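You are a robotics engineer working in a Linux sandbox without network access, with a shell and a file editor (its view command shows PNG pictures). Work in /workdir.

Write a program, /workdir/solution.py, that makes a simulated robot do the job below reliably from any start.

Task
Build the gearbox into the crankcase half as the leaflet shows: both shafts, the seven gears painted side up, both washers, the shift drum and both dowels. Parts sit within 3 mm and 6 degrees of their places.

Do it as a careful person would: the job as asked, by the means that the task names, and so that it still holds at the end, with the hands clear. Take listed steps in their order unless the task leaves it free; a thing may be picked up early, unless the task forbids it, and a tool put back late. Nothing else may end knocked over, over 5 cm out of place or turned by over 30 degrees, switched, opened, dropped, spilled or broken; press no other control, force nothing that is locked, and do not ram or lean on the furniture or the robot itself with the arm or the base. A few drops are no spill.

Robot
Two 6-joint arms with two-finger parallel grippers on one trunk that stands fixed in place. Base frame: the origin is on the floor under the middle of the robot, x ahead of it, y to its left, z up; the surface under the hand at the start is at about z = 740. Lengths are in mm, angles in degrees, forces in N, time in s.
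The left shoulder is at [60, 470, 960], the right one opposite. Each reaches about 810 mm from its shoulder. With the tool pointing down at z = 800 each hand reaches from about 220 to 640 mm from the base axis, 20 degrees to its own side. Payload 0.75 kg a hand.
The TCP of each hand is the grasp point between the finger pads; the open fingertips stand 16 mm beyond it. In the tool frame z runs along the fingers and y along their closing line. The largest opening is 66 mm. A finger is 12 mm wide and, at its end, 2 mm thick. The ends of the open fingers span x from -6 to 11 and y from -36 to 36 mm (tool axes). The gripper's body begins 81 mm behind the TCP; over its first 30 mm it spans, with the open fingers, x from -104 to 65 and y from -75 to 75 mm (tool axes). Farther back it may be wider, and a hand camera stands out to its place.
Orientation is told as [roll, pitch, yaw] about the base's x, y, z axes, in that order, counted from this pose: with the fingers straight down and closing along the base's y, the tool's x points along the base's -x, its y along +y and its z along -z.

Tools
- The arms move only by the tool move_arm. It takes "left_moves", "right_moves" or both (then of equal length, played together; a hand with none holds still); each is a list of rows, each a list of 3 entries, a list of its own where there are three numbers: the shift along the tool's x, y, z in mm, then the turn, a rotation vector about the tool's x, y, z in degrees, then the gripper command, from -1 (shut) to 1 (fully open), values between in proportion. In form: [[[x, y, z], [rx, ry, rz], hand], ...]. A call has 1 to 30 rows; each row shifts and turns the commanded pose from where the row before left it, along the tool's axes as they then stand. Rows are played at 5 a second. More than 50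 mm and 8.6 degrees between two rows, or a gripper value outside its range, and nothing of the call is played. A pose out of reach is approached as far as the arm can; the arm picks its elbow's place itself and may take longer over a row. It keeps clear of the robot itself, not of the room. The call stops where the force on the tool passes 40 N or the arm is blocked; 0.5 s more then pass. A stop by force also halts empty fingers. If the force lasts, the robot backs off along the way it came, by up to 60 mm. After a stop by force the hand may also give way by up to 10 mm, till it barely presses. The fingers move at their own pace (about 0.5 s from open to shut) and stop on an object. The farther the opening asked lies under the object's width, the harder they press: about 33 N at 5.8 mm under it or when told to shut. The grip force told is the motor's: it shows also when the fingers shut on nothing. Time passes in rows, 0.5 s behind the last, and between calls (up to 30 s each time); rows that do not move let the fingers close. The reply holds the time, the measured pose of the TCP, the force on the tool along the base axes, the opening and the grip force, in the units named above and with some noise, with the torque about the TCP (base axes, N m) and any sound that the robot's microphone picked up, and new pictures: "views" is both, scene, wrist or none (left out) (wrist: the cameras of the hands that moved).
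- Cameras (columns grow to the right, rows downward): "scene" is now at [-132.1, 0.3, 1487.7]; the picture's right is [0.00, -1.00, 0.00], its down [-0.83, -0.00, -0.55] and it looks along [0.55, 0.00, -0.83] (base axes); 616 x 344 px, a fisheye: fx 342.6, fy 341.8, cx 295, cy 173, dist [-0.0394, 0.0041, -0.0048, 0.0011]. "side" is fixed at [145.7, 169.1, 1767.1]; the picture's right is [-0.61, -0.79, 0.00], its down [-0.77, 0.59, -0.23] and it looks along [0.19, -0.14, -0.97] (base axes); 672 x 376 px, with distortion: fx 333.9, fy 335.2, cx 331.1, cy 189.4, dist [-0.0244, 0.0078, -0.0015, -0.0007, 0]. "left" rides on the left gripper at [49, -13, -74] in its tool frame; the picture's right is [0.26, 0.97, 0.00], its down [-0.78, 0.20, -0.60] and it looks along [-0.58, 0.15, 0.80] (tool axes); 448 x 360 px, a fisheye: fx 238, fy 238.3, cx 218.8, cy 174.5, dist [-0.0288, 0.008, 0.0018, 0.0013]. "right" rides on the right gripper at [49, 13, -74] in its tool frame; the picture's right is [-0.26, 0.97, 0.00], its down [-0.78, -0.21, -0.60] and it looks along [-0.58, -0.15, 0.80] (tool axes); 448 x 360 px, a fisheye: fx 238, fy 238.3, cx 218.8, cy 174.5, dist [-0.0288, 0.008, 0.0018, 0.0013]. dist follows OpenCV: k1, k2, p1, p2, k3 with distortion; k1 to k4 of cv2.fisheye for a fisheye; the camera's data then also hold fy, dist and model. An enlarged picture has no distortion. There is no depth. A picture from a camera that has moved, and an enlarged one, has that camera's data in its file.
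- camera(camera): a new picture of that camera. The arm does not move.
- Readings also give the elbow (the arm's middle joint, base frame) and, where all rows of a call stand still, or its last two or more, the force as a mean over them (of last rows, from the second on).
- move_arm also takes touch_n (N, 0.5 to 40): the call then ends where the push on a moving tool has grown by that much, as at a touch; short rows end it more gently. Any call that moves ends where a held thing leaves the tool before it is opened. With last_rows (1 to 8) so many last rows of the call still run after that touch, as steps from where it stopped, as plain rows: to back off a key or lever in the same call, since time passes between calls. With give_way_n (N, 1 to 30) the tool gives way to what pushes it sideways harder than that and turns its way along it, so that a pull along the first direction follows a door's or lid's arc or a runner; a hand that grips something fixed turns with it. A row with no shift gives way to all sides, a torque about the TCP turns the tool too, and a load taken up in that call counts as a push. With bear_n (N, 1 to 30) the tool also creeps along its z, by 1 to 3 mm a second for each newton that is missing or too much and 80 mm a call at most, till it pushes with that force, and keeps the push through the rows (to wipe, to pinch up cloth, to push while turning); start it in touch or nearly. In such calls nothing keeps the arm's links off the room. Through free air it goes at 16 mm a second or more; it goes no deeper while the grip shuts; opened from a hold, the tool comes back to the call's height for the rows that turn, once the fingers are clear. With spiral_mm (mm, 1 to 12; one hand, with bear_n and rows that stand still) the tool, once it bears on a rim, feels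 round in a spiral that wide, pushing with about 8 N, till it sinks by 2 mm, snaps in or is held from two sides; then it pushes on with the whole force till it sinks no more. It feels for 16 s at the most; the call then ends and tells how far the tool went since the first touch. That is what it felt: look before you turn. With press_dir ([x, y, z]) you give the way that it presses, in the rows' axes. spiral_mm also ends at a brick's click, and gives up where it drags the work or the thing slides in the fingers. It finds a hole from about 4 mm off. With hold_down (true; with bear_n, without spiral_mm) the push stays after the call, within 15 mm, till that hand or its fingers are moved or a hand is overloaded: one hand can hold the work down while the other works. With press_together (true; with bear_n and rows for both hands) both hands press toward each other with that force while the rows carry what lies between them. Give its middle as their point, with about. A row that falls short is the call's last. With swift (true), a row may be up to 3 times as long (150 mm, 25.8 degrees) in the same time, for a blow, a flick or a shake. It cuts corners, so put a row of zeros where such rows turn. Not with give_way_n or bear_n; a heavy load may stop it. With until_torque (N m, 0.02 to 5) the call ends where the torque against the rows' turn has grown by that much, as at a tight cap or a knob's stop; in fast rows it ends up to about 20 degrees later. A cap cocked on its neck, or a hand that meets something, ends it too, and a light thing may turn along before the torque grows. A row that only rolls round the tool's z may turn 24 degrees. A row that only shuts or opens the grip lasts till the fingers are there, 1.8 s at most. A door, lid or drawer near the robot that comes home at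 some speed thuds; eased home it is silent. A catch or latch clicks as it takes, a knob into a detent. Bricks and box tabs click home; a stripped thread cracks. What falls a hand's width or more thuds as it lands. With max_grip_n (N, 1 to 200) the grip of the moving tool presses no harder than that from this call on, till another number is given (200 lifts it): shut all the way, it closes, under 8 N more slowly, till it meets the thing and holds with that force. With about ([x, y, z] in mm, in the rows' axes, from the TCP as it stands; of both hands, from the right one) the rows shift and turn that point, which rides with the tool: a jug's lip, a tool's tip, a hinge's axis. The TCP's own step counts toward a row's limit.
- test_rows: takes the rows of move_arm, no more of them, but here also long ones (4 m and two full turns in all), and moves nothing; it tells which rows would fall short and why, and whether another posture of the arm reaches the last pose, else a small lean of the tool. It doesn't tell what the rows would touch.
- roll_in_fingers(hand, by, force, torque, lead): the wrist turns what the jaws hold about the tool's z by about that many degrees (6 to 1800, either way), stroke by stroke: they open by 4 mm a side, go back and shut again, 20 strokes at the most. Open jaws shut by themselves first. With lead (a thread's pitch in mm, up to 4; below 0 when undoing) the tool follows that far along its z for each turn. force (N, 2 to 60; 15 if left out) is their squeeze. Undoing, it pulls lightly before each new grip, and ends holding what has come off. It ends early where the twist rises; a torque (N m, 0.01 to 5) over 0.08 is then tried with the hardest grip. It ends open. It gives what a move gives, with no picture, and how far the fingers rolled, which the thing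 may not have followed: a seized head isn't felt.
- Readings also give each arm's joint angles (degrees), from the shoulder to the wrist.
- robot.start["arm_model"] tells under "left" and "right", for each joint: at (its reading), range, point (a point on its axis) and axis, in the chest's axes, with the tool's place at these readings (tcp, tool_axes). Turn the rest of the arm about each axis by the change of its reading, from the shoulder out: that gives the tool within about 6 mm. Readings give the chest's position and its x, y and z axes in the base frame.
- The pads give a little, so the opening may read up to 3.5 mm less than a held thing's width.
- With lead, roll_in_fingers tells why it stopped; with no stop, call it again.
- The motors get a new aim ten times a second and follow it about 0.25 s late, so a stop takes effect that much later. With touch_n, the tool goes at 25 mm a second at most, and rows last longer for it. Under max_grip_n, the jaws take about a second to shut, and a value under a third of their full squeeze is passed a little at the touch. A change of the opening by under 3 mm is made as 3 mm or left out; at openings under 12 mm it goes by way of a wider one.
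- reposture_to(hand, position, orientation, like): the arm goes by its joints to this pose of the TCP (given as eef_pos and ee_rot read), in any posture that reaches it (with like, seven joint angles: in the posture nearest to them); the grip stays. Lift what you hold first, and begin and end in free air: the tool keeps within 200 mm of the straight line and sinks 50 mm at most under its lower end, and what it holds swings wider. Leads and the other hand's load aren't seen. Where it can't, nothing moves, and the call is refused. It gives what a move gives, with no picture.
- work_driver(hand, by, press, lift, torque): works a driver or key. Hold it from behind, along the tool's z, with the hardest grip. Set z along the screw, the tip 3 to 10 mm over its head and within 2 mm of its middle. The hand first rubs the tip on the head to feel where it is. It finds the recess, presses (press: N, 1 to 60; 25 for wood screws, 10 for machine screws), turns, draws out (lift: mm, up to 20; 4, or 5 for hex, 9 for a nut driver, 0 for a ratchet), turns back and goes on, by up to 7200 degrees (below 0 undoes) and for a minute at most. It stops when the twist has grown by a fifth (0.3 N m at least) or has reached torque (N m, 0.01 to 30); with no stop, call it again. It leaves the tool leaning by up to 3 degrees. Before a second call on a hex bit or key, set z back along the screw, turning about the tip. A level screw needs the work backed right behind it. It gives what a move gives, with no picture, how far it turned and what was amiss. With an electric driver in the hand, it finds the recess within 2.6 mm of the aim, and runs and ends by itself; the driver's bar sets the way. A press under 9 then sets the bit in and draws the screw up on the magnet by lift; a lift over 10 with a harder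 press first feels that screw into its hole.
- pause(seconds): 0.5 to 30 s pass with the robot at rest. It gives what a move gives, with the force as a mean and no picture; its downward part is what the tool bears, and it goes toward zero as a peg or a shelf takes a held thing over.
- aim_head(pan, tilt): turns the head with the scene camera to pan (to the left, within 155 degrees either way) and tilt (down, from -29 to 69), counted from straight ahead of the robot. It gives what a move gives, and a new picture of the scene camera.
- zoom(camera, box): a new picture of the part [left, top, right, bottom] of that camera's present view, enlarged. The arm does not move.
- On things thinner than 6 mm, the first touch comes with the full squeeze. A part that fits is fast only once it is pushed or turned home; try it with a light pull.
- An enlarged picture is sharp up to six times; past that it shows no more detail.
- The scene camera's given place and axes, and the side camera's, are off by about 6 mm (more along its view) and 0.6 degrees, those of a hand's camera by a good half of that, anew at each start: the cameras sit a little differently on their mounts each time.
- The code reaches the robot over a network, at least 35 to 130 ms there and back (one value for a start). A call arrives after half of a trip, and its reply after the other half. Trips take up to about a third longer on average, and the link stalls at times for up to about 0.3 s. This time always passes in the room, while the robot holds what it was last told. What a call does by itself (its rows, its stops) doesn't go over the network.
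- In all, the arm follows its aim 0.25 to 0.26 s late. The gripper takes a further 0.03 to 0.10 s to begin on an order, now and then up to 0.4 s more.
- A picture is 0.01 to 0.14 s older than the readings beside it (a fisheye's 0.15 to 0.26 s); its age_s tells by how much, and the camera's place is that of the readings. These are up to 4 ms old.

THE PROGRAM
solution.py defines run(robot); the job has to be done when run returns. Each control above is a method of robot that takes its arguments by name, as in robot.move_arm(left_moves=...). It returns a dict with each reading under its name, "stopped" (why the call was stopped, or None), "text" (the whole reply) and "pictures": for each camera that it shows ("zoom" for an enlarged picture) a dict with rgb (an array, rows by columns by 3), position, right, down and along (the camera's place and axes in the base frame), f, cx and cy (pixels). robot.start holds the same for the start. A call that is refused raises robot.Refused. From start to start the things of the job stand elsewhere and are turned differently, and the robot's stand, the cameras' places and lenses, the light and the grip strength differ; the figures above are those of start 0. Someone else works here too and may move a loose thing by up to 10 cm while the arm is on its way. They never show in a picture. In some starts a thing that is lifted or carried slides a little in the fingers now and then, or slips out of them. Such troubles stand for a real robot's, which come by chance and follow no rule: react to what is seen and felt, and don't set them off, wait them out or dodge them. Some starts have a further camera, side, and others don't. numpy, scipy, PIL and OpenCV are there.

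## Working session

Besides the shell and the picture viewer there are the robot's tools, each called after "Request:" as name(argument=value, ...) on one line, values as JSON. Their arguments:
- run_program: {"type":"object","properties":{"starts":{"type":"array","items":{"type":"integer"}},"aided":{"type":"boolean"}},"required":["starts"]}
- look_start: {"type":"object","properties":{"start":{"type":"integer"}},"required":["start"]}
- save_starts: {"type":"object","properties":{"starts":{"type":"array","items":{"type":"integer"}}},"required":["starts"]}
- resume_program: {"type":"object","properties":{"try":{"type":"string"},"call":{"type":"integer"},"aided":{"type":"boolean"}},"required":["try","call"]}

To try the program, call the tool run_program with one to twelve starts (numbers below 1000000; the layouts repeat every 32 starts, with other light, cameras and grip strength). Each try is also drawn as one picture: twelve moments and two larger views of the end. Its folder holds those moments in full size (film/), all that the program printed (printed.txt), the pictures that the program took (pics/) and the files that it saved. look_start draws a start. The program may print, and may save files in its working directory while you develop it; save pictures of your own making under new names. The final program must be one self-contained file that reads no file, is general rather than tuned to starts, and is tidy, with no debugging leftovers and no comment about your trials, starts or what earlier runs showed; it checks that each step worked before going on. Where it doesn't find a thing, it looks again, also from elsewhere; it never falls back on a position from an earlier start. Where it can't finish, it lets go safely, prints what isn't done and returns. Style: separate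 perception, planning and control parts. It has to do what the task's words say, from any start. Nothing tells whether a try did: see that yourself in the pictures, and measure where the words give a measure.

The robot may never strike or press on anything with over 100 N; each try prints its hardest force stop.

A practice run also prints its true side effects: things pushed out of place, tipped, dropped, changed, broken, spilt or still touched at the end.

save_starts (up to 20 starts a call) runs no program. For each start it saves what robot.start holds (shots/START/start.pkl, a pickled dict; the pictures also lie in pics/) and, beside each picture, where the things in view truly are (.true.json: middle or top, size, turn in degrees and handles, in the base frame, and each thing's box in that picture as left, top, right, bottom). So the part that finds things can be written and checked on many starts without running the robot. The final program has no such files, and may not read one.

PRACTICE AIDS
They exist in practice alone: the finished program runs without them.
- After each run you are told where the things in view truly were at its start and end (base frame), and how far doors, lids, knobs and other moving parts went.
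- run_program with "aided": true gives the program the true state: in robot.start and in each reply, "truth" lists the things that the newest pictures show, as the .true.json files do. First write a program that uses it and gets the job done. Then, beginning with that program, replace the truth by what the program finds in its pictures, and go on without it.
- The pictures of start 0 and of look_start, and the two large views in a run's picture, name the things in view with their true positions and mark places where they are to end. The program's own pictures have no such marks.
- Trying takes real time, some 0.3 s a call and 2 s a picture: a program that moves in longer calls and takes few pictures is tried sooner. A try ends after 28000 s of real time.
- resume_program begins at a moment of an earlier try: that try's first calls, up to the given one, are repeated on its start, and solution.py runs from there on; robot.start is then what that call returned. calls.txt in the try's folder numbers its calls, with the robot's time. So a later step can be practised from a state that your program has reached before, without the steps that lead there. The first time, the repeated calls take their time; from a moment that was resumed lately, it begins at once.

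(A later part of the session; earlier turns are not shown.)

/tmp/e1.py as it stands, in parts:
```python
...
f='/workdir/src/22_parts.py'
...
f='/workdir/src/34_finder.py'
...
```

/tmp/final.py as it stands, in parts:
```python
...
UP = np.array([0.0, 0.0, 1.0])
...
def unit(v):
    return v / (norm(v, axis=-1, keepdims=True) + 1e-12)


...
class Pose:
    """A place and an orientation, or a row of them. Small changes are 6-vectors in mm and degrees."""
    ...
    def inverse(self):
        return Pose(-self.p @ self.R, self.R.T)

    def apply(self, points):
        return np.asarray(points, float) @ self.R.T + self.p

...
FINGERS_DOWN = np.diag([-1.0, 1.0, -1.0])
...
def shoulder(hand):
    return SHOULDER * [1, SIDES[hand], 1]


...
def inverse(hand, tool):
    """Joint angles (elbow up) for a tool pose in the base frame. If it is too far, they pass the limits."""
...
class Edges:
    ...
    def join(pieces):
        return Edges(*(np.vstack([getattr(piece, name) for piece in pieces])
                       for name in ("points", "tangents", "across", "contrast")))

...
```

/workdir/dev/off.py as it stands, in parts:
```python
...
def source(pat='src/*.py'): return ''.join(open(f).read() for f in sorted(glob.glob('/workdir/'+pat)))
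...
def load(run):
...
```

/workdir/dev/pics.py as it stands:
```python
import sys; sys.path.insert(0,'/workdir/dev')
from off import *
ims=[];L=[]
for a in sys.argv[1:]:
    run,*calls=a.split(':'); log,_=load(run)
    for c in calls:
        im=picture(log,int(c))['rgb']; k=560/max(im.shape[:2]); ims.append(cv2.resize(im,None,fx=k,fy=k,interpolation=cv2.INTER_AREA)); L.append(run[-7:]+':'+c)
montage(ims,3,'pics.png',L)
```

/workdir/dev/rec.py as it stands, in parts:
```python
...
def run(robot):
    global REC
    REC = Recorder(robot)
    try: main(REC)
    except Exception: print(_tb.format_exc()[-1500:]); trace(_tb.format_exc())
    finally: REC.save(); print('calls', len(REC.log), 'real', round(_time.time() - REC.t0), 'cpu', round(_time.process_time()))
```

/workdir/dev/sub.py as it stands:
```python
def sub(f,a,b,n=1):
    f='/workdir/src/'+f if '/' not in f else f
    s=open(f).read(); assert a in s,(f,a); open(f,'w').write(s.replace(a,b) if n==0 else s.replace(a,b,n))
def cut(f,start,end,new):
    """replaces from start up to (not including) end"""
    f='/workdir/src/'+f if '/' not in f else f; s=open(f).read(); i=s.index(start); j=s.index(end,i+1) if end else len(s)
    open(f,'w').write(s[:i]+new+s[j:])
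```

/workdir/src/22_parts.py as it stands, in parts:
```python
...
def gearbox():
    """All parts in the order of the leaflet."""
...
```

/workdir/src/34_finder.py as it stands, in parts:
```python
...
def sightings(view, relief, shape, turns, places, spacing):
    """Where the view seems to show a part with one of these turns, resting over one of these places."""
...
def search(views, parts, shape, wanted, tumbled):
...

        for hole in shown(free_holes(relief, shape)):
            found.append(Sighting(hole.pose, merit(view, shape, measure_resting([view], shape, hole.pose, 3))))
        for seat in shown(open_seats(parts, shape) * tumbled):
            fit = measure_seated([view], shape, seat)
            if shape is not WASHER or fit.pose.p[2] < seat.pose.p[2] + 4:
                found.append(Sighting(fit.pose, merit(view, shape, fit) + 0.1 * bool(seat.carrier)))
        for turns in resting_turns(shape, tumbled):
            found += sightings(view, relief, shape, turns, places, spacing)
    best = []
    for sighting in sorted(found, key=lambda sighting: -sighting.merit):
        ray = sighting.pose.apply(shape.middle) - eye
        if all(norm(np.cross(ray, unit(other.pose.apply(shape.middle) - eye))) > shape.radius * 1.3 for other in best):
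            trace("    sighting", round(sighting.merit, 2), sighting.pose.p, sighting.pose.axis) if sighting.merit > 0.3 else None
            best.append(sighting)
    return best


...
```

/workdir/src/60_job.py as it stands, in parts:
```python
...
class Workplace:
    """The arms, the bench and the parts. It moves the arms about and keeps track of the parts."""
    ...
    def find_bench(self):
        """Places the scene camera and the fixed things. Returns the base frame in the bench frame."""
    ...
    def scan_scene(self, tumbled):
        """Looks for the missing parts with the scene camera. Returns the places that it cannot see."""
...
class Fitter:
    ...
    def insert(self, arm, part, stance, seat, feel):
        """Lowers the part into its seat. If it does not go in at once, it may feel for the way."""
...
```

```bash
cd /workdir; cat src/30_perception.py
```

```text
# ======================================================================================
# Perception
# ======================================================================================

def sample(image, pixels):
    """The image's values at these (column, row) places, interpolated."""
    flat = pixels.reshape(-1, 2).astype(np.float32)
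    padded = np.vstack([flat, np.zeros((1024 - len(flat) % 1024, 2), np.float32)]).reshape(-1, 1024, 2)
    values = cv2.remap(image, padded, None, cv2.INTER_LINEAR, borderMode=cv2.BORDER_CONSTANT)
    return values.reshape((-1,) + image.shape[2:])[:len(flat)].reshape(pixels.shape[:-1] + image.shape[2:])


def stated_pose(picture):
    """The camera's pose in the base frame, as the robot states it."""
    u, _, vt = np.linalg.svd(np.column_stack([picture["right"], picture["down"], picture["along"]]))
    return Pose(picture["position"], u @ vt)


def edge_strength(slope, contrast):
    """How much of a change of colour goes the expected way."""
    signed = np.maximum(*((slope * contrast[..., k, :]).sum(-1) for k in (0, 1)))
    return np.where(contrast.any((-2, -1)), signed, norm(slope, axis=-1))


def shade_gain(rgb):
    """For each pixel, the factor that makes edges in the dark count as much as those in the light."""
    coarse = cv2.resize(rgb.mean(2), (48, 48), interpolation=cv2.INTER_AREA)
    brightest = cv2.GaussianBlur(cv2.dilate(coarse, np.ones((5, 5))), (0, 0), 1)
    return cv2.resize(np.clip(170 / (brightest + 1), 1, 2.2), rgb.shape[1::-1])


class View:
    """A picture, plain (fisheye) or enlarged (no distortion), and the pose it was taken from."""

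    def __init__(self, picture, pose, balance=1.0, blockers=()):
        self.rgb = (picture["rgb"] * balance).astype(np.float32)
        self.hsv = cv2.cvtColor(cv2.GaussianBlur(self.rgb, (0, 0), 0.6), cv2.COLOR_RGB2HSV)
        self.rgb *= 170 / max(np.percentile(self.rgb[::4, ::4].mean(2), 97), 90)
        self.gain = shade_gain(self.rgb)
        self.pose = pose
        self.blockers = list(blockers)
        self.focal = np.array([picture["f"], picture.get("fy", picture["f"])])
        self.centre = np.array([picture["cx"], picture["cy"]])
        self.fisheye = picture["dist"] if picture.get("model") == "fisheye" else None
        self.size = np.array(self.rgb.shape[1::-1])
        self.slopes, self.tints = {}, {}

    def stretch(self, angle):
        return np.polyval([*self.fisheye[::-1], 1], angle * angle)

    def pixels(self, local):
        """Where points in the camera's own frame appear."""
        if self.fisheye is None:
            return local[..., :2] / np.maximum(local[..., 2:], 1e-3) * self.focal + self.centre
        off_axis = np.hypot(local[..., 0], local[..., 1]) + 1e-9
        angle = np.arctan2(off_axis, local[..., 2])
        return local[..., :2] * (angle * self.stretch(angle) / off_axis)[..., None] * self.focal + self.centre

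    def project(self, points):
        return self.pixels(self.pose.local(points))

    def rays(self, pixels):
        flat = (np.asarray(pixels, float) - self.centre) / self.focal
        if self.fisheye is None:
            return unit(np.concatenate([flat, np.ones_like(flat[..., :1])], -1)) @ self.pose.R.T
        angle = bent = norm(flat, axis=-1, keepdims=True)
        for _ in range(8):
            angle = bent / self.stretch(angle)
        return np.concatenate([unit(flat) * np.sin(angle), np.cos(angle)], -1) @ self.pose.R.T

    def on_level(self, pixels, z):
        rays = self.rays(pixels)
        return self.pose.p + rays * ((z - self.pose.p[2]) / rays[..., 2])[..., None]

    def framed(self, points, border=4):
        local = self.pose.local(points)
        pixels = self.pixels(local)
        inside = ((pixels > border) & (pixels < self.size - 1 - border)).all(-1)
        return inside & (local[..., 2] > 0.55 * norm(local, axis=-1))

    def sees(self, points):
        seen = self.framed(points)
        for blocker in self.blockers:
            seen[seen] = ~blocker.hides(points[seen], self.pose.p)
        return seen

    def scale(self, point):
        """Pixels a millimetre at this point."""
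        return self.focal[0] / norm(point - self.pose.p)

    def normals(self, edges):
        """Where the edge points appear, and the direction across each edge in the picture."""
        pixels = self.project(edges.points)
        tangent = self.project(edges.points + edges.tangents * 0.1) - pixels
        across = self.project(edges.points + edges.across * 0.1) - pixels
        normal = unit(tangent[:, ::-1] * [-1, 1])
        return pixels, normal * np.where((normal * across).sum(1) < 0, -1, 1)[:, None]

    def edge_offsets(self, pixels, normal, contrast, reach):
        """How far along its normal each edge lies from where it is expected, and whether it shows."""
        steps = np.arange(-reach - 1.5, reach + 1.6, 0.5)
        line = pixels[:, None] + normal[:, None] * steps[:, None]
        sideways = (normal[:, ::-1] * [-1, 1])[:, None]
        colours = sum(sample(self.rgb, line + sideways * k) for k in (-1, 0, 1)) / 3
        slope = gaussian_filter1d(colours, 1.3, axis=1, order=1) * 2 / math.sqrt(3)
        strength = edge_strength(slope, contrast[:, None]) * sample(self.gain, pixels)[:, None]
        inner = strength[:, 1:-1]
        peaks = (inner > strength[:, :-2]) & (inner >= strength[:, 2:])
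        merit = np.where(peaks, np.minimum(inner, 20) * np.exp(-0.7 * (steps[1:-1] / reach) ** 2), 0)
        best, rows = merit.argmax(1) + 1, np.arange(len(pixels))
        before, top, after = (strength[rows, best + k] for k in (-1, 0, 1))
        offsets = steps[best] + 0.25 * (before - after) / np.minimum(before - 2 * top + after, -1e-6)
        return offsets, (merit.max(1) > 0) & (top > 3.5) & (np.abs(offsets) <= reach)

    def tint(self, colours):
        """A picture that is 1 where one of these colours shows, else 0."""
        if colours not in self.tints:
            self.tints[colours] = np.any([colour.shows(self.hsv) for colour in colours], 0).astype(np.float32)
        return self.tints[colours]

    def agreement(self, pixels, normal, contrast, blur):
        """From 0 to 1, how well the picture shows edges with these normals at these places."""
        if blur not in self.slopes:
            smooth = cv2.GaussianBlur(self.rgb, (0, 0), blur)
            self.slopes[blur] = [cv2.Sobel(smooth, cv2.CV_32F, dx, 1 - dx) * self.gain[..., None] for dx in (1, 0)]
        right, down = (sample(slope, pixels) for slope in self.slopes[blur])
        x, y = normal.T.astype(np.float32)[..., None]
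        across, along = right * x + down * y, down * x - right * y
        strength = np.maximum(edge_strength(across, unit(contrast).astype(np.float32)), 0)
        askew = norm(along, axis=-1) * np.sqrt(strength / (norm(across, axis=-1) + 1e-3))
        return (strength / (np.hypot(strength, askew) + 45 / blur)) ** 2


@dataclass
class Fit:
    """A pose that was fitted to pictures, and how many of the expected edge points agree."""
    pose: Pose
    information: np.ndarray
    matched: int
    expected: int

    @property
    def share(self):
        return self.matched / (self.expected + 8)

    @property
    def evidence(self):
        return self.matched - 0.3 * (self.expected - self.matched)


def stiffness(*spreads):
    return np.diag(1 / np.square(np.array(spreads, float)))


def align(views, outline, guess, prior, reaches):
    """Moves a thing from the guessed pose till its edges meet those in the pictures.

    outline(view, pose) gives the thing's edges that the view can see. prior is the information
    matrix of the guess, and reaches are the search widths of the rounds, in pixels."""
    pose, information, matched, expected = guess, np.zeros((6, 6)), 0, 0
    for reach in reaches:
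        rows, misses, expected = [np.zeros((0, 6))], [np.zeros(0)], 0
        for view in views:
            edges = outline(view, pose)
            if len(edges) < 3:
                continue
            coarseness = np.clip(view.scale(pose.p if norm(pose.p - view.pose.p) > 1 else CASE_MIDDLE) / 2.5, 1, 2)
            pixels, normal = view.normals(edges)
            offsets, found = view.edge_offsets(pixels, normal, edges.contrast, reach * coarseness)
            gain = np.column_stack([((view.project(edges.points + step) - pixels) * normal).sum(1) / 0.05
                                    for step in np.eye(3) * 0.05])
            rows.append(np.hstack([gain, np.cross(edges.points - pose.p, gain) * RAD])[found] / coarseness)
            misses.append(offsets[found] / coarseness)
            expected += len(edges)
        rows, misses = np.vstack(rows), np.concatenate(misses)
        change, pull = np.zeros(6), prior @ pose.change_to(guess)
        for width in (0.8, 0.6, 0.4, 0.4, 0.4):
            weights = 2.5 / (1 + ((misses - rows @ change) / (reach * width)) ** 2) ** 2
            information = rows.T @ (rows * weights[:, None])
            change = np.linalg.solve(information + prior, rows.T @ (weights * misses) + pull)
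        pose = pose.nudged(change)
        matched = int((np.abs(misses - rows @ change) < 0.8).sum())
    return Fit(pose, information, matched, expected)


def distinct_best(scores, places, spacing, count):
    """Indices of the best scores whose places lie at least `spacing` apart."""
    chosen, scores = [], np.array(scores, float)
    while len(chosen) < count and np.isfinite(scores.max(initial=-np.inf)):
        chosen.append(scores.argmax())
        scores[norm(places - places[chosen[-1]], axis=1) < spacing] = -np.inf
    return chosen


def locate_camera(views, prior, reaches=(5, 3, 2, 2)):
    """The true pose of the camera that took these views, from the crankcase's edges in them."""
    camera = views[0].pose
    edges = Edges.join([CASE_EDGES])
    seen = {id(view): edges[view.sees(edges.points)].placed(Pose(-camera.p)) for view in views}
    fit = align(views, lambda view, pose: seen[id(view)].placed(pose), Pose(camera.p), prior, reaches)
    fit.pose = Pose(camera.p) @ fit.pose.inverse() @ camera
    return fit


def box_round(view, points, least):
    """A square of the picture, within its frame, that holds these points."""
    pixels = view.project(points)
    low, high = pixels.min(0), pixels.max(0)
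    half = min(max((high - low).max() / 2 + 6, least), view.size.min() / 2 - 1)
    middle = np.clip((low + high) / 2, half, view.size - 1 - half)
    return [int(v) for v in (*(middle - half), *(middle + half))]


def white_balance(view):
    """The gains of red, green and blue that give the crankcase's floor its usual grey."""
    floor = grid([-45, -30, 30, 45], [-60, -40, -20, 0], [CASE_FLOOR_Z])
    floor = floor[view.sees(floor)]
    if len(floor) < 4:
        return np.ones(3)
    colours = sample(cv2.blur(view.rgb, (3, 3)), view.project(floor)) + 1
    return np.array([1.05, 1, 0.95]) / np.median(colours / colours[:, 1:2], 0)


def search_camera(view, prior):
    """Like locate_camera, for a camera that may be turned by several degrees."""
    camera = view.pose
    edges = CASE_EDGES[view.sees(CASE_EDGES.points)][::2]
    if len(edges) < 20:
        return Fit(camera, np.zeros((6, 6)), 0, 0)
    turns = grid(np.arange(-8, 8.1, 0.8), np.arange(-8, 8.1, 0.8), np.arange(-8, 8.1, 2))
    matrices = Rotation.from_rotvec(turns, degrees=True).as_matrix()
    pixels = view.pixels(camera.local(edges.points) @ matrices)
    scores = view.agreement(pixels, view.normals(edges)[1], edges.contrast, 1.5).sum(1)
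    fits = []
    for k in distinct_best(scores, turns[:, :2], 1.5, 4):
        view.pose = Pose(camera.p, camera.R @ matrices[k])
        for reaches in ((8, 6, 4), (4, 3, 2, 2)):
            fit = locate_camera([view], prior, reaches)
            view.pose = fit.pose
        fits.append(fit)
    view.pose = camera
    return max(fits, key=lambda fit: fit.matched)


def find_case(view):
    """The bench frame in the base frame, from a view whose pose is given in the base frame."""
    step, camera = 2.5, view.pose
    xs, ys = np.arange(150, 900, step), np.arange(-600, 600, step)
    pixels = view.project(grid(xs, ys, [RIM_Z])).reshape(len(xs), len(ys), 2)
    plan = cv2.GaussianBlur(sample(view.rgb.mean(2), pixels), (0, 0), 1.2)
    slopes = np.stack([cv2.Sobel(plan, cv2.CV_32F, k, 1 - k) for k in (0, 1)])
    slopes /= norm(slopes, axis=0) + 40
    rim = CASE_EDGES[CASE_EDGES.points[:, 2] > RIM_Z - 1]
    scores, places = [], []
    for yaw in range(0, 360, 4):
        edges = rim.placed(Pose(R=about_z(yaw)))
        kernels = np.zeros((2, 121, 121), np.float32)
        i, j = np.round(edges.points[:, :2] / step).astype(int).T + 60
        kernels[:, i, j] = (edges.across[:, :2] * np.sign(edges.contrast[:, 0, :1])).T
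        score = sum(cv2.filter2D(s, -1, k, borderType=cv2.BORDER_CONSTANT) for s, k in zip(slopes, kernels))
        i, j = np.unravel_index(score.argmax(), score.shape)
        scores.append(score[i, j])
        places.append((xs[i], ys[j], yaw))
    fits = []
    for k in distinct_best(scores, np.array(places), 6, 6):
        guess = Pose((*places[k][:2], 0), about_z(places[k][2]))
        fits.append(align([view], lambda v, pose: CASE_EDGES.placed(pose), guess,
                          stiffness(30, 30, 0.01, 0.001, 0.001, 5), (4, 3, 2, 1.5, 1.5)))
    return max(fits, key=lambda fit: fit.matched)


class ArmModel:
    """Where an arm's tool and camera truly are for given joint readings.

    It learns 17 numbers from pictures of the crankcase: the joints' offsets, the place and lean
    of the arm's foot, and the camera's seat on the gripper."""
    PRIOR = stiffness(*[2.5] * 6, 15, 15, 4, 0.3, 0.3, 4, 4, 4, 0.4, 0.4, 0.4)
    SCATTER = np.array([0.35, 0.35, 0.35, 0.08, 0.08, 0.08])

    def __init__(self, hand, base, mount):
        self.hand, self.stated_mount = hand, mount
        self.stated_foot = base @ Pose(shoulder(hand))
        self.sightings = []
        self.fingers = Pose()
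        self.covariance = np.linalg.inv(self.PRIOR)
        self.adopt(np.zeros(17))

    def adopt(self, numbers):
        self.numbers, self.offsets = numbers, numbers[:6]
        self.foot = self.stated_foot.nudged(np.append(numbers[6:11], 0))
        self.base = self.foot @ Pose(-shoulder(self.hand))
        self.mount = self.stated_mount.nudged(numbers[11:])

    def gripper(self, q):
        return self.base @ forward(self.hand, q + self.offsets)[0]

    def tool(self, q):
        return self.gripper(q) @ self.fingers

    def camera(self, q):
        return self.gripper(q) @ self.mount

    def joints(self, tool):
        return inverse(self.hand, self.base.inverse() @ tool @ self.fingers.inverse()) - self.offsets

    def jacobian(self, q, point):
        """How a point that rides with the tool moves and turns for a degree of each joint."""
        _, axes, pivots = forward(self.hand, q + self.offsets)
        axes = axes @ self.base.R.T
        return np.hstack([np.cross(axes, point - self.base.apply(pivots)) * RAD, axes]).T

    def sensitivity(self, q):
        tool = self.gripper(q)
        eye = tool.apply(self.mount.p)
        level = np.eye(3)[:2]
        lean = np.hstack([np.cross(level, eye - self.foot.p) * RAD, level]).T
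        return np.hstack([self.jacobian(q, eye), np.eye(6)[:, :3], lean, np.kron(np.eye(2), tool.R)])

    def doubt(self, q):
        """Covariance of the camera's predicted pose."""
        H = self.sensitivity(q)
        return H @ self.covariance @ H.T + np.diag(self.SCATTER**2) * 4

    def learn(self, q, fit):
        """Takes in a sighting. Those from postures near the newest one count most."""
        self.sightings.append((q, fit))
        weights = []
        for q_then, seen in self.sightings:
            scatter = np.diag((self.SCATTER * min(1, 0.2 + np.abs(q_then - q).max() / 12)) ** 2)
            weights.append(np.linalg.solve(np.eye(6) + seen.information @ scatter, seen.information))
        for _ in range(3 if len(self.sightings) < 12 else 1):
            normal, pull = self.PRIOR.copy(), -self.PRIOR @ self.numbers
            for (q_then, seen), weight in zip(self.sightings, weights):
                H, miss = self.sensitivity(q_then), self.camera(q_then).change_to(seen.pose)
                if len(self.sightings) >= 12 and q_then is not q:
                    weight = weight / (1 + miss @ weight @ miss / 60)
                normal += H.T @ weight @ H
                pull += H.T @ weight @ miss
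            self.covariance = np.linalg.inv(normal)
            self.adopt(self.numbers + self.covariance @ pull)
```

```bash
cd /workdir; cat dev/fd.py | head -40; cat dev/off.py | head -60; ls runs/025_start65/pics; python3 dev/pics.py 025_start64:561:562:578 2>&1 | tail -3; tail -5 runs/025_start64/calls.txt
```

```text
"""finder data"""
import sys; sys.path.insert(0,'/workdir/dev')
from off import *
import time
exec(source())
def trace(*a): pass
def data(d):
    log,notes=load(d)
    sc=[n for n in notes if n[1]=='scene'][0]
    cam=Pose(sc[2],sc[3]); base=Pose(sc[4],sc[5])@Pose(-shoulder('left'))
    bench=Relief.of_surroundings(base,None).with_crankcase()
    truth=[n for n in notes if n[1]=='truth'][0][2]
    T={t['name']:np.array(t['centre']) for t in truth}; O=T['main shaft']*[1,1,0]+[-85,188.8,0]
    for t in truth: t['b']=np.array(t['centre'])-O
    i=[k for k,l in enumerate(log) if l[0]=='aim_head'][0]
    B=white_balance(View(picture(log,i),cam)); scene=View(picture(log,i),cam,B,[bench])
    HB={}
    for n in notes:
        if n[1]=='view' and log[n[0]][1]['camera'] not in HB:
            b=white_balance(View(picture(log,n[0]),Pose(n[3],n[4]),1,[Fingers(Pose(n[5],n[6]),n[7])]))
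            if (b!=1).any(): HB[log[n[0]][1]['camera']]=b
    tiles=[View(picture(log,n[0]),cam,B,[bench]) for n in notes if n[1]=='tile']
    hands=[View(picture(log,n[0]),Pose(n[3],n[4]),HB.get(log[n[0]][1]['camera'],1),[Fingers(Pose(n[5],n[6]),n[7]),bench]) for n in notes if n[1]=='view']
    drums=[View(picture(log,n[0]),Pose(n[3],n[4]),HB.get(log[n[0]][1]['camera'],1),[Fingers(Pose(n[5],n[6]),n[7]),bench]) for n in notes if n[1]=='drum']
    return dict(bench=bench,truth=truth,scene=scene,tiles=tiles,hands=hands,drums=drums,base=base)
RUNS=sorted(glob.glob('/workdir/runs/015_*'),key=lambda d:int(d.split('start')[1]))
NAMES={**{c+' marked gear':GEARS[c] for c in GEARS},'thrust washer':WASHER,'case dowel':DOWEL,'shift drum':DRUM}

def draw(v,shape,pose,label,S=220):
    m=pose.apply(shape.middle); c=v.project(m); r=(max(shape.length/2,shape.radius)+10)*v.scale(m)*1.1
    M=np.array([[S/2/r,0,S/2-c[0]*S/2/r],[0,S/2/r,S/2-c[1]*S/2/r]])
    im=np.clip(cv2.warpAffine(v.rgb,M,(S,S),flags=cv2.INTER_CUBIC),0,255).astype(np.uint8)
    for x,y in v.project(visible_edges(shape,v,pose).points)@M[:,:2].T+M[:,2]: im[int(np.clip(round(y),0,S-1)),int(np.clip(round(x),0,S-1))]=(255,0,255)
    cv2.putText(im,label,(3,14),0,0.5,(255,255,0),1); return im
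"""offline helpers"""
import glob,pickle,os,re,sys,json
import numpy as np, cv2
np.set_printoptions(linewidth=200,suppress=True,precision=2)
def source(pat='src/*.py'): return ''.join(open(f).read() for f in sorted(glob.glob('/workdir/'+pat)))
class Pic(dict):
    def __missing__(s,k):
        if k=='rgb': return cv2.imread(s['file'])[:,:,::-1].copy()
        raise KeyError(k)
def load(run):
    d=glob.glob(f'/workdir/runs/{run}*')[0] if not os.path.isdir(run) else run
    log,notes=pickle.load(open(d+'/log.pkl','rb'))
    files={}
    for f in sorted(glob.glob(d+'/pics/*.png'),key=lambda f:int(os.path.basename(f).split('_')[0])):
        files.setdefault(os.path.basename(f)[:-4].split('_')[1],[]).append(f)
    for n,k,r in log:
        for name in list(r.get('pictures',{})):
            r['pictures'][name]=Pic(r['pictures'][name],file=files[name].pop(0) if files.get(name) else None)
    return log,notes
def picture(log,i): return list(log[i][2]['pictures'].values())[0]
def montage(ims,cols,out,labels=None):
    H=max(i.shape[0] for i in ims);W=max(i.shape[1] for i in ims); rows=(len(ims)+cols-1)//cols
    M=np.zeros((rows*H,cols*W,3),np.uint8)
    for k,i in enumerate(ims):
        i=np.ascontiguousarray(i)
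        if labels is not None: cv2.putText(i,str(labels[k]),(3,14),0,0.5,(255,255,0),1)
        M[k//cols*H:k//cols*H+i.shape[0],k%cols*W:k%cols*W+i.shape[1]]=i
    cv2.imwrite('/workdir/view/'+out,M[:,:,::-1])
000_left.json
000_left.png
000_right.json
000_right.png
000_scene.json
000_scene.png
000_side.json
000_side.png
008_scene.json
008_scene.png
009_zoom.json
009_zoom.png
010_zoom.json
010_zoom.png
011_zoom.json
011_zoom.png
012_zoom.json
012_zoom.png
013_zoom.json
013_zoom.png
014_zoom.json
014_zoom.png
015_zoom.json
015_zoom.png
    def picture(log,i): return list(log[i][2]['pictures'].values())[0]
                                    ~~~^^^
IndexError: list index out of range
526 1035.8 s move_arm
527 1037.7 s move_arm
528 1038.0 s camera
529 1038.7 s zoom
530 1043.2 s move_arm
```

```bash
cd /workdir; python3 dev/pics.py 025_start64:512:513:528; cat runs/025_start65/pics/008_scene.json; echo; cat runs/025_start65/pics/010_zoom.json; echo; cat > dev/m1.py <<'E'
import sys; sys.path.insert(0,'/workdir/dev')
from off import *
import resource,time
exec(source())
def rss(): return resource.getrusage(resource.RUSAGE_SELF).ru_maxrss//1024
def trace(*a):
    if 'sighting' not in a[0]: print(rss(),round(time.process_time()),*a,flush=True)
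d=sys.argv[1]
def pic(f):
    j=json.load(open(f[:-4]+'.json')); j['rgb']=cv2.imread(f)[:,:,::-1].copy(); return j
fs=sorted(glob.glob(d+'/pics/*.png'))[4:]
class R:
    def aim_head(s,**k): return {'pictures':{'scene':pic(fs.pop(0))}}
    def zoom(s,**k): return {'pictures':{'zoom':pic(fs.pop(0))}}
print('imported',rss())
W=Workplace.__new__(Workplace); W.robot=R(); W.parts=gearbox(); W.working=None; W.hunches=[]
W.find_bench(); print('bench',rss())
W.scan_scene(False); print('scan',rss())
E
OMP_NUM_THREADS=1 python3 dev/m1.py runs/025_start65
```

```text
{"position": [-128.3, -0.1, 1494.9], "right": [-0.0017, -1.0, 0.0], "down": [-0.7877, 0.0013, -0.616], "along": [0.616, -0.001, -0.7877], "f": 342.6, "cx": 295.0, "cy": 173.0, "fy": 341.8, "dist": [-0.0394, 0.0041, -0.0048, 0.0011], "model": "fisheye", "age_s": 0.243}
{"position": [-128.3, -0.1, 1494.9], "right": [-0.0015, -1.0, 0.0], "down": [-0.7877, 0.0012, -0.6161], "along": [0.6161, -0.0009, -0.7877], "f": 1669.2, "cx": -321.6, "cy": 143.4, "age_s": 0.254}
imported 102
123 2 case 502 508 [460.93 -60.29  -0.  ]
bench 154
244 4 found countershaft [  35.  -238.8  744. ] [0. 0. 1.]
244 4 found main shaft [  85.  -188.8  744. ] [0. 0. 1.]
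301 5 found red gear [ -3.69 186.63 740.18] [0.01 0.   1.  ]
323 5 found yellow gear [-137.41  175.18  740.15] [0.01 0.   1.  ]
330 5 found green gear [-94.81 247.54 740.14] [0.01 0.   1.  ]
339 5 found blue gear [-156.32  256.76  740.12] [0.01 0.   1.  ]
382 6 found white gear [-176.11  -17.88  740.04] [ 0. -0.  1.]
385 7 found orange gear [-141.9   -81.35  740.05] [ 0. -0.  1.]
394 7 found purple gear [-111.64   20.44  740.11] [ 0.01 -0.    1.  ]
511 25 found shift drum [ 140.75 -273.37  740.08] [-0.01  0.01  1.  ]
515 30 found main shaft's washer [-134.23 -138.81  740.05] [ 0. -0.  1.]
515 30 found countershaft's washer [-169.99 -267.83  740.05] [ 0. -0.  1.]
566 32 found left dowel [ -64.99 -312.24  740.02] [-0.  0.  1.]
566 32 found right dowel [-181.77   93.43  740.04] [ 0.01 -0.    1.  ]
scan 566
```

View /workdir/view/pics.png

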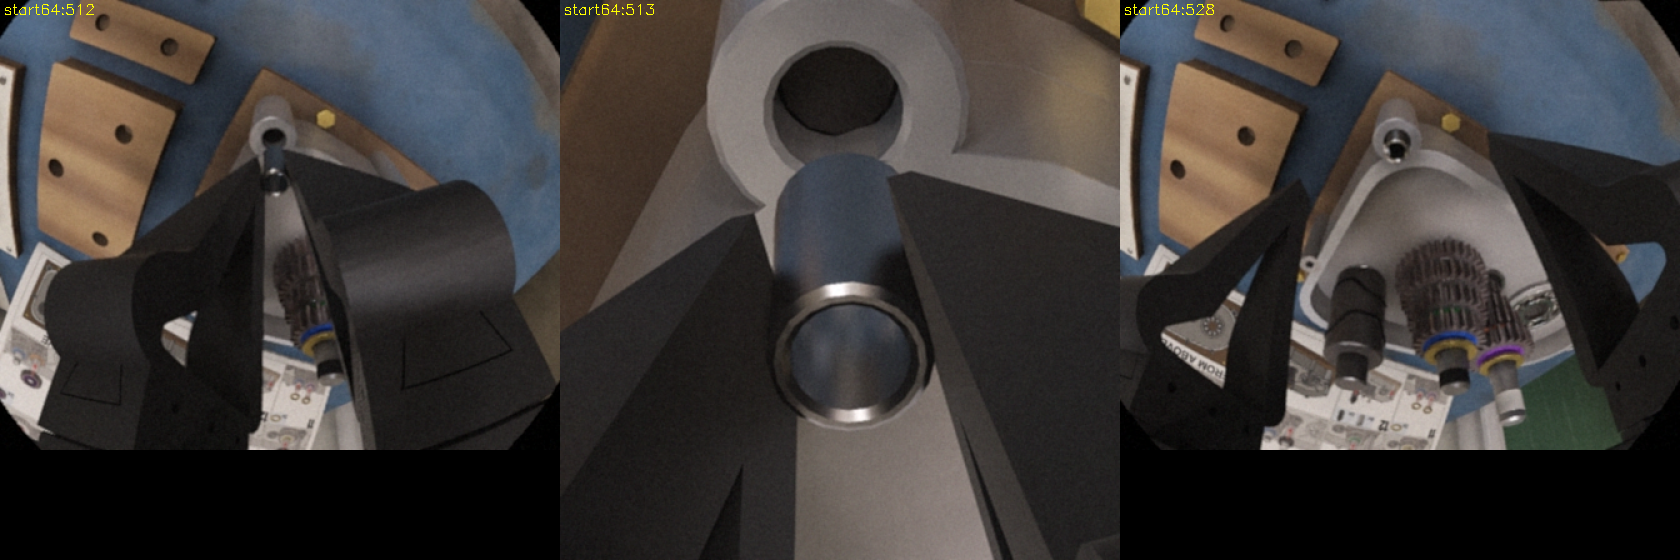

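```bash
cd /workdir; cp -r src src_old8; python3 - <<'E'
import sys; sys.path.insert(0,'dev')
from sub import *
sub('30_perception.py','''        self.slopes, self.tints = {}, {}

''','''        self.slopes, self.tints = {}, {}

    def forget(self):
        """Drops the pictures that were worked out from this one; they take much memory."""
        self.slopes, self.tints = {}, {}

''')
sub('34_finder.py','''            found += sightings(view, relief, shape, turns, places, spacing)
''','''            found += sightings(view, relief, shape, turns, places, spacing)
        view.forget()
''')
sub('/workdir/dev/rec.py',"'cpu', round(_time.process_time()))","'cpu', round(_time.process_time()), 'MB', __import__('resource').getrusage(0).ru_maxrss // 1024)")
E
OMP_NUM_THREADS=1 python3 dev/m1.py runs/025_start65 | tail -7; python3 dev/ent.py 025 | cut -c1-150; grep -h TROUBLE runs/025_*/trace.txt | sed 's/^ *[0-9]* //' | sort | uniq -c | sort -rn
```

```text
244 7 found purple gear [-111.64   20.44  740.11] [ 0.01 -0.    1.  ]
262 25 found shift drum [ 140.75 -273.37  740.08] [-0.01  0.01  1.  ]
262 30 found main shaft's washer [-134.23 -138.81  740.05] [ 0. -0.  1.]
262 30 found countershaft's washer [-169.99 -267.83  740.05] [ 0. -0.  1.]
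281 33 found left dowel [ -64.99 -312.24  740.02] [-0.  0.  1.]
281 33 found right dowel [-181.77   93.43  740.04] [ 0.01 -0.    1.  ]
scan 281
shaft 21 blocked 11 over mouth [0.41 0.49] entered [2.43 3.49]
    025_start67 98 left [ 0.4  2.3 -3.2] 9.0 [-0.6  6.2 -1.2]  olding it does not find its way in
    025_start71 79 right [-0.4  0.1 -3.3] 9.0 [-0.6 -1.2 -0.2]  olding it does not find its way in
    025_start72 77 right [-0.2  0.4 -3.9] 9.0 [-2.7 -2.2 -0.3]  olding it does not find its way in
    025_start73 78 right [-0.  -0.1 -3. ] 9.0 [-2.3 -1.  -1.2]  olding it does not find its way in
    025_start73 99 right [-0.3  0.4 -3.4] 9.0 [-1.8 -1.6 -1.4]  olding it does not find its way in
    025_start73 111 right [-0.3  0.2 -3.1] 9.0 [-1.9 -2.  -1.3] [0.2, 4.6, -0.9] olding it does not find its way in
    025_start73 137 right [ 0.1 -0.3 -6.2] 9.0 [-2.8 -2.  -1. ] [0.3, 0.4, -1.4] olding it does not find its way in
    025_start73 158 right [ 0.3  0.1 -2.1] 9.0 [-2.   1.5  0.5] [1.1, -2.9, -0.8] ain shaft it does not find its way in
    025_start73 252 right [-0.  -0.4 -5.4] 9.0 [-0.5 -1.2 -0.6]  olding it does not find its way in
    025_start73 269 right [ 0.4  0.1 -5.5] 9.0 [-2.5 -2.8 -0.4]  olding it does not find its way in
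    025_start73 291 right [-0.3 -0.1 -5.2] 9.0 [-2.6 -1.  -0.5] [-4.0, -4.4, -11.6] 
countershaft 14 blocked 3 over mouth [0.45 1.2 ] entered [1.73 2.45]
    025_start69 131 right [-0.  -0.2 -3.7] 9.0 [-4.2 -3.8 -0.7]  olding it does not find its way in
    025_start69 152 right [-0.4 -0.6 -5.6] 9.0 [-1.  -2.4 -1.6]  olding it does not find its way in
    025_start78 115 right [-0.3  0.2 -4.8] 9.0 [-0.   0.8 -0.3]  olding it does not find its way in
gear 77 blocked 0 over mouth [0.52 0.83] entered [1.16 2.2 ]
washer 22 blocked 0 over mouth [0.44 0.84] entered [0.81 2.01]
drum 16 blocked 5 over mouth [0.3  0.53] entered [1.73 4.95]
    025_start67 536 left [ 0.  -0.  -4.7] 9.0 [-4.   3.9 -0.6]  olding it does not find its way in
    025_start69 549 right [-0.2  0.2 -5.1] 9.0 [-2.3 -3.8 -0.9]  olding it does not find its way in
    025_start71 530 right [-0.  -0.8 -5.5] 9.0 [-3.8 -3.8 -1. ]  olding it does not find its way in
    025_start71 545 right [-0.1 -0.3 -2.9] 9.0 [-1.  -1.6 -0.8]  olding it does not find its way in
    025_start77 476 right [ 0.4 -0.4 -5.2] 9.0 [-2.4 -3.8 -0.9]  olding it does not find its way in
dowel 34 blocked 13 over mouth [0.32 0.49] entered [1.56 2.52]
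    025_start66 536 right [-0.1 -0.  -3.2] 9.0 [-1.6 -1.8 -1.4]  olding it does not find its way in
    025_start67 624 left [-0.9  0.6 -4.1] 9.0 [-1.9  2.  -0.7]  olding it does not find its way in
    025_start67 640 left [-0.2 -0.  -5.6] 9.0 [-2.3  3.2 -0.6]  olding it does not find its way in
    025_start67 659 left [ 0.2 -0.2 -3. ] 9.0 [-0.8  1.4 -0.4] [-0.6, -0.4, -6.6] ight dowel it is not in its seat
    025_start69 607 left [-0.3 -0.4 -3.4] 9.0 [-2.1  1.4 -1.2]  olding it does not find its way in
    025_start69 620 left [-0.1  0.4 -5.3] 9.0 [-0.6  1.5 -1.5]  olding it does not find its way in
    025_start69 675 right [-1.7 -1.2 -4.1] 9.0 [-1.2 -1.4  0.7]  olding it does not find its way in
    025_start73 800 right [-0.3 -0.2 -2.7] 9.0 [-1.5 -1.7 -1.2]  olding it does not find its way in
    025_start77 524 left [-0.4 -0.1 -4.7] 9.0 [-1.6  0.9 -1. ]  olding it does not find its way in
    025_start77 584 right [-1.1 -0.4 -1.7] 9.0 [-1.2 -0.5 -1.5]  olding it does not find its way in
    025_start79 545 right [-0.2  0.2 -4.3] 9.0 [-2.3 -2.1 -1.2]  olding it does not find its way in
    025_start79 561 right [ 0.2  0.3 -3.1] 9.0 [-1.1 -1.2 -1. ]  olding it does not find its way in
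    025_start79 577 right [-0.1  0.4 -4.4] 9.0 [-0.4 -1.6 -0.8] [-1.4, -3.7, -10.4] 
     28 TROUBLE holding it does not find its way in
      6 TROUBLE holding it left the fingers
      2 TROUBLE purple gear it left the fingers
      1 TROUBLE yellow gear it left the fingers
      1 TROUBLE yellow gear it cannot be taken as planned
      1 TROUBLE right dowel the fingers did not close on it
      1 TROUBLE right dowel it sits badly in the fingers
      1 TROUBLE right dowel it is not in its seat
      1 TROUBLE orange gear it left the fingers
      1 TROUBLE orange gear it is not where it was seen
      1 TROUBLE main shaft's washer it left the fingers
      1 TROUBLE main shaft it does not find its way in
      1 TROUBLE holding it sits badly in the fingers
      1 TROUBLE green gear it left the fingers
      1 TROUBLE countershaft's washer it cannot be taken as planned
```

```bash
cd /workdir; cat > dev/ent3.py <<'E'
import sys; sys.path.insert(0,'/workdir/dev')
from off import *
exec(source())
pat=sys.argv[1]; kinds=sys.argv[2].split(','); verbose=len(sys.argv)>3
def vec(l,k=0): return np.array([float(x) for x in re.findall(r'\[(.*?)\]',l)[k].split()])
rows=[]
for d in sorted(glob.glob(f'/workdir/runs/{pat}_start*')):
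    if not os.path.exists(d+'/log.pkl'): continue
    log,notes=pickle.load(open(d+'/log.pkl','rb')); L=open(d+'/trace.txt').read().split('\n')
    cur=None
    for l in L:
        m=re.match(r'\s*(\d+) plan (.*?) (left|right) ',l)
        if m: name=m[2]; hand=m[3]; via='via' in l
        if ' over mouth' in l: c0=int(l.split()[0])
        if ' entered ' in l and name.split()[-1] in kinds and not via:
            c1=int(l.split()[0]); n=[n for n in notes if n[0]<c0 and n[1]=='fit' and 'tool' in n[7]][-1]
            held=Pose(*n[7]['tool']).inverse()@Pose(n[5],n[6])
            def foot(c):
                r=log[c][2]; R=Rotation.from_euler('xyz',r[hand+'_ee_rot'],degrees=True).as_matrix()@FINGERS_DOWN
                return Pose(r[hand+'_eef_pos'],R).apply(held.p)
            rad=unit((foot(c1)-shoulder(hand))*[1,1,0]); B=np.array([rad,np.cross(UP,rad),UP])
            seq=np.array([B@(foot(c)-foot(c1)-vec(l)) for c in range(c0,c1+1)])
            cur=dict(run=d[-11:],c=c0,hand=hand,name=name,seq=seq,ok=l.split()[2]=='0',B=B,down=None); rows.append(cur)
        if ' down ' in l and cur and cur['down'] is None and int(l.split()[0])<cur['c']+25 and cur['ok']: cur['down']=-cur['B']@vec(l)
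for r in rows:
    s=r['seq']; k=np.argmax(s[:,2]<1.6) if (s[:,2]<1.6).any() else len(s)-1
    r['at']=s[k] if k==0 or not r['ok'] else s[k-1]+(s[k]-s[k-1])*np.clip((s[k-1,2]-0.8)/(s[k-1,2]-s[k,2]),0,1)
    print(r['run'],r['c'],r['hand'][0],r['name'][:9],'OK ' if r['ok'] else 'BLK','start',s[0].round(1),'at',r['at'].round(1),'down',None if r['down'] is None else r['down'].round(1), ' '.join(str(x.round(1)) for x in s[1:4]) if verbose else '')
for ok in (True,False):
    A=np.array([r['at'] for r in rows if r['ok']==ok]); print(ok,len(A),'at',A.mean(0),A.std(0))
D=np.array([r['down'] for r in rows if r['down'] is not None]); print('down',D.mean(0),D.std(0))
E
python3 dev/ent3.py '02[45]' shaft,countershaft v | cut -c1-170
```

```text
24_start102 76 r main shaf OK  start [0.4 0.2 3. ] at [-0.   0.2  0.8] down [-0.2 -0.5  0.3] [-0.3  0.3 -1.1] [ 0.1  0.1 -1.2] [ 0.1 -0.1 -1.4]
24_start102 117 r countersh OK  start [0.9 0.2 3.6] at [-0.5  0.4  0.8] down [-0.8 -1.4  0.4] [-0.1  0.3  2.4] [-1.   0.4 -0.7] [-1.5 -0.2 -1. ]
24_start108 77 r main shaf OK  start [1.1 0.2 5.5] at [1.2 1.8 1.5] down [-1.4 -0.1  0.9] [1.8 0.2 5.6] [1.8 0.2 5.3] [0.9 1.1 2.5]
24_start108 120 r countersh OK  start [0.2 0.2 2.4] at [-0.4  0.2  0.8] down [-1.5 -0.1  0.8] [-0.7  0.2 -0.1] [-0.8  0.1 -0.6] [-1.1  0.  -1.4]
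24_start114 95 r main shaf BLK start [ 3.  -0.1  3.7] at [2.8 0.2 0.8] down None [2.8 0.2 0.8] [2.9 0.2 0.8] [3.5 0.1 0.8]
24_start114 116 r main shaf BLK start [ 2.2 -0.5  6.4] at [ 1.9 -0.1  0.7] down None [1.1 0.1 3.6] [1.2 0.3 1.9] [ 1.9 -0.1  0.7]
24_start114 132 r main shaf OK  start [0.8 0.2 2.8] at [0.8 0.  1.4] down [ 0.4 -0.3  0.8] [0.8 0.  1.4] [0.9 0.  0.5] [-0.8  0.2 -1.9]
24_start114 172 r countersh OK  start [1.4 0.1 5.1] at [0.1 0.2 0.8] down [-1.1 -0.8  0.6] [-0.1  0.3  0.3] [-0.7 -0.3 -0.9] [-0.8 -0.6 -1.1]
024_start75 76 r main shaf OK  start [1.3 0.1 4.7] at [ 0.2 -0.5  0.9] down [0.1 0.7 0.6] [ 0.2 -0.6  3. ] [ 0.2 -0.5  0.9] [ 0.6 -0.3 -0.4]
024_start75 114 r countersh BLK start [1.3 0.  4.1] at [ 1.2 -0.6  0.9] down None [ 1.7 -0.3  2.8] [ 1.2 -0.6  0.9] [ 1.3 -0.6  0.8]
024_start75 132 r countersh OK  start [-0.6  0.2  0.2] at [-0.6  0.2  0.2] down [-1.3  0.8  1.1] [-0.8  0.2 -0.7] [-0.8  0.8 -1.3] [-1.8  1.  -6.2]
024_start87 73 r main shaf BLK start [ 2.1 -0.2  4.8] at [ 2.6 -0.1  0.4] down None [ 1.9 -0.3  3. ] [ 2.6 -0.1  0.4] [ 2.6 -0.1 -0. ]
024_start87 86 r main shaf BLK start [ 1.9 -0.2  5.2] at [ 1.4 -0.3  1.1] down None [ 1.8 -0.2  3.3] [ 1.4 -0.3  1.1] [ 1.6 -0.2 -0.5]
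024_start87 101 r main shaf OK  start [0.8 0.1 3.5] at [ 1.2 -0.1  0.8] down [-0.4 -0.7  0.6] [ 1.  -0.1  1.7] [ 1.5 -0.1 -0.6] [ 1.4 -0.3 -0.9]
024_start87 136 r countersh OK  start [1.7 0.3 3.8] at [1.6 0.4 1.2] down [ 1.6 -0.6  0.8] [1.6 0.4 1.2] [ 1.7  0.3 -1. ] [ 1.2 -0.3 -1.4]
024_start90 71 r main shaf OK  start [1.3 0.2 4.7] at [1.  0.5 1. ] down [ 0.5 -0.6  0.5] [1.  0.5 1. ] [ 0.6  0.2 -1.3] [ 0.4 -0.2 -3.2]
024_start90 113 r countersh OK  start [-1.1 -0.5 -1.2] at [-1.1 -0.5 -1.2] down [-1.4 -1.5  1. ] [-1.7 -0.4 -0.3] [-1.7 -0.5 -0.3] [-1.6 -0.5 -0.5]
25_start140 81 r main shaf OK  start [ 2.3 -0.6  6.6] at [ 3.2 -0.9  1.4] down [0.5 0.5 1. ] [ 2.9 -0.6  6.8] [ 2.7 -0.7  6.7] [ 3.3 -1.   6.8]
25_start140 138 r countersh OK  start [ 3.  -0.8  4.4] at [ 1.1 -0.6  0.8] down [-0.6  1.   0.8] [ 0.9 -0.6  0.5] [ 0.8  0.1 -0.8] [ 0.8  0.5 -1.1]
025_start64 71 r main shaf OK  start [1.6 0.3 4.7] at [0.1 0.8 1. ] down [-0.1 -0.3  0.7] [0.1 0.8 1. ] [ 0.1  0.8 -0.6] [-0.2  0.4 -1.3]
025_start64 113 r countersh OK  start [ 1.2 -0.4  5.5] at [ 0.7 -0.1  0.8] down [0.3 0.5 0.5] [ 1.5 -0.5  4.3] [ 1.1 -0.1  2. ] [-0.1  0.1 -1.6]
025_start66 80 r main shaf OK  start [1.2 0.2 3.2] at [0.3 0.2 0.8] down [-1.7 -0.6  0.4] [0.3 0.2 0.8] [-1.3 -0.2 -2.2] [-1.5 -0.2 -4.5]
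025_start66 120 r countersh OK  start [ 1.4 -0.1  3.3] at [0.3 0.8 1.4] down [-1.2 -0.9  0.6] [0.3 0.8 1.4] [-0.2  0.2 -0.6] [-0.8 -0.5 -1.4]
025_start67 98 l main shaf BLK start [ 2.3 -2.   3.1] at [ 4.4 -4.4  1.3] down None [ 3.7 -3.6  2.8] [ 3.8 -4.1  1.7] [ 4.4 -4.4  1.3]
025_start67 112 l main shaf OK  start [1.  0.1 4.2] at [-1.  -0.   0.8] down [-0.2  0.9  1.3] [0.1 0.1 3.4] [-0.4 -0.   2.4] [-1.4 -0.1 -0.5]
025_start67 160 r countersh OK  start [ 0.5 -0.1  2.8] at [-0.2 -0.4  0.8] down [0.5 0.5 1.2] [-0.4 -0.5  0.5] [ 0.1 -0.1 -0. ] [ 0.3  0.2 -0.5]
025_start69 86 r main shaf OK  start [ 1.5 -0.   3.8] at [0.5 1.1 0.8] down [-0.3 -0.2  0.8] [0.4 0.7 2.7] [0.4 1.1 1.8] [0.6 1.2 0. ]
025_start69 131 r countersh BLK start [1.2 0.  3.7] at [ 4.9 -0.5  0.5] down None [ 2.1 -0.   3.6] [ 2.3 -0.1  3.7] [ 3.4 -0.3  3. ]
025_start69 152 r countersh BLK start [2.4 0.1 5.6] at [2.5 0.8 1.6] down None [2.1 0.5 5.1] [2.5 0.7 3.7] [2.9 0.7 3. ]
025_start69 166 r countersh OK  start [ 1.2 -0.   4.6] at [ 0.9 -0.5  0.8] down [0.6 0.  0.8] [ 1.1 -0.3  1.8] [ 0.8 -0.5  0.7] [ 0.3 -0.4 -1.2]
025_start71 79 r main shaf BLK start [ 1.1 -0.3  3.3] at [ 1.6 -0.1  1.2] down None [ 1.6 -0.7  3.2] [ 1.4 -0.8  2.9] [ 1.4 -0.   2.1]
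025_start71 101 r main shaf OK  start [1.3 0.3 5.1] at [0.2 0.9 0.8] down [-0.9  0.8  1. ] [1.7 0.6 5.2] [1.4 0.9 4. ] [-0.9  0.8 -2.3]
025_start71 144 r countersh OK  start [ 0.9 -0.5  4.1] at [1.2 0.5 1. ] down [-0.9  1.   1.5] [1.8 0.  4.4] [ 1.2 -0.1  2.2] [1.4 0.2 2. ]
025_start72 77 r main shaf BLK start [ 1.1 -0.5  3.9] at [ 0.6 -0.6  1.1] down None [ 0.6 -0.6  1.1] [ 0.6 -0.6  1. ] [ 0.6 -0.6  1. ]
025_start72 99 r main shaf OK  start [1.5 0.4 5.7] at [ 0.1 -1.1  0.8] down [0.  0.9 0.5] [ 1.9 -0.   5. ] [ 1.6 -0.4  5. ] [ 1.6 -1.2  4.7]
025_start72 139 r countersh OK  start [ 1.  -0.3  3.1] at [ 0.9 -0.3  0.8] down [0.1 1.6 0.6] [ 0.8 -0.3  0.5] [ 1.   0.7 -0.4] [ 0.9  1.5 -1.5]
025_start73 78 r main shaf BLK start [0.9 0.1 3.1] at [ 0.4 -0.5  1.5] down None [-0.1 -0.5  2. ] [ 0.1 -0.5  1.7] [ 0.4 -0.5  1.5]
025_start73 99 r main shaf BLK start [ 0.7 -0.3  3.4] at [ 2.4 -0.4  1.4] down None [ 0.9 -0.4  2.4] [ 2.4 -0.4  1.4]
025_start73 111 r main shaf BLK start [ 0.8 -0.3  3. ] at [ 1.2 -0.   1.4] down None [ 1.2 -0.   1.4] [1.1 0.1 1.4] [ 1.3 -0.   1.4]
025_start73 137 r main shaf BLK start [2.  0.2 6.2] at [ 1.5 -0.5  1.5] down None [ 2.4 -0.   6.4] [ 1.7 -0.6  2.8] [ 1.5 -0.5  1.5]
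025_start73 158 r main shaf BLK start [0.6 0.2 2.4] at [-0.2  0.1  1.6] down None [-0.2  0.1  1.6] [-0.4 -1.   0.3] [-0.1 -1.5 -0.6]
025_start73 252 r main shaf BLK start [2.  0.6 5.3] at [0.5 0.9 0.6] down None [0.6 1.1 1.9] [0.5 0.9 0.6] [0.5 0.9 0.6]
025_start73 269 r main shaf BLK start [1.3 1.  5.6] at [0.9 0.9 1.6] down None [1.4 1.  4.3] [0.9 0.9 1.6] [0.8 0.8 0.7]
025_start73 291 r main shaf BLK start [2.  1.2 5.3] at [0.8 0.9 0.6] down None [0.8 0.9 0.6] [ 1.  -0.1  0.6] [ 1.2 -0.3  0.6]
025_start73 338 r countersh OK  start [ 1.  -0.3  2.4] at [ 0.8 -0.2  0.8] down [-1.7  0.3  0.8] [ 0.7 -0.2  0.2] [ 0.6  0.1 -0.2] [ 0.5  0.2 -0.3]
025_start77 81 r main shaf OK  start [1.3 0.4 3.1] at [0.4 0.5 0.8] down [-0.5  0.9  1.2] [ 0.9 -0.2  2.8] [ 1.5 -0.2  2.8] [-0.5  1.2 -1. ]
025_start77 131 r countersh OK  start [ 0.3 -0.8  0.9] at [ 0.3 -0.8  0.9] down [-0.6  1.3  0.8] [-0.3  0.9 -1.1] [-0.2  1.8 -1.4] [-0.5  1.6 -1.9]
025_start78 73 r main shaf OK  start [1.6 0.3 5.5] at [0.8 0.3 0.8] down [ 1.3  0.4 -0.1] [1.  0.3 3.3] [0.7 0.3 0.3] [ 1.4  0.2 -0.9]
025_start78 115 r countersh BLK start [ 1.8 -0.5  4.9] at [-0.6 -0.8  0.5] down None [ 0.5 -0.7  1.9] [-0.6 -0.8  0.5] [-0.6 -0.8  0.4]
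025_start78 132 r countersh OK  start [1.9 0.6 3.5] at [1.2 0.6 0.8] down [1.4 1.1 0.8] [ 0.8  0.6 -0.8] [ 1.1  1.  -1.9] [ 1.2  1.  -4.1]
025_start79 82 r main shaf OK  start [0.9 0.4 3.8] at [-0.   0.1  0.8] down [-0.4  0.2  0.7] [-0.2  0.1  0.4] [-0.9  0.2 -2.9]
025_start79 119 r countersh OK  start [-0.3 -0.6  2.4] at [-0.6 -0.4  1.5] down [-1.1 -1.3  0.9] [-0.6 -0.4  1.5] [-1.3 -0.4 -1.2] [-1.5 -1.2 -3.6]
True 33 at [0.44 0.11 0.86] [0.82 0.61 0.45]
False 19 at [ 1.63 -0.27  1.07] [1.36 1.1  0.41]
down [-0.34  0.11  0.77] [0.88 0.82 0.29]
```

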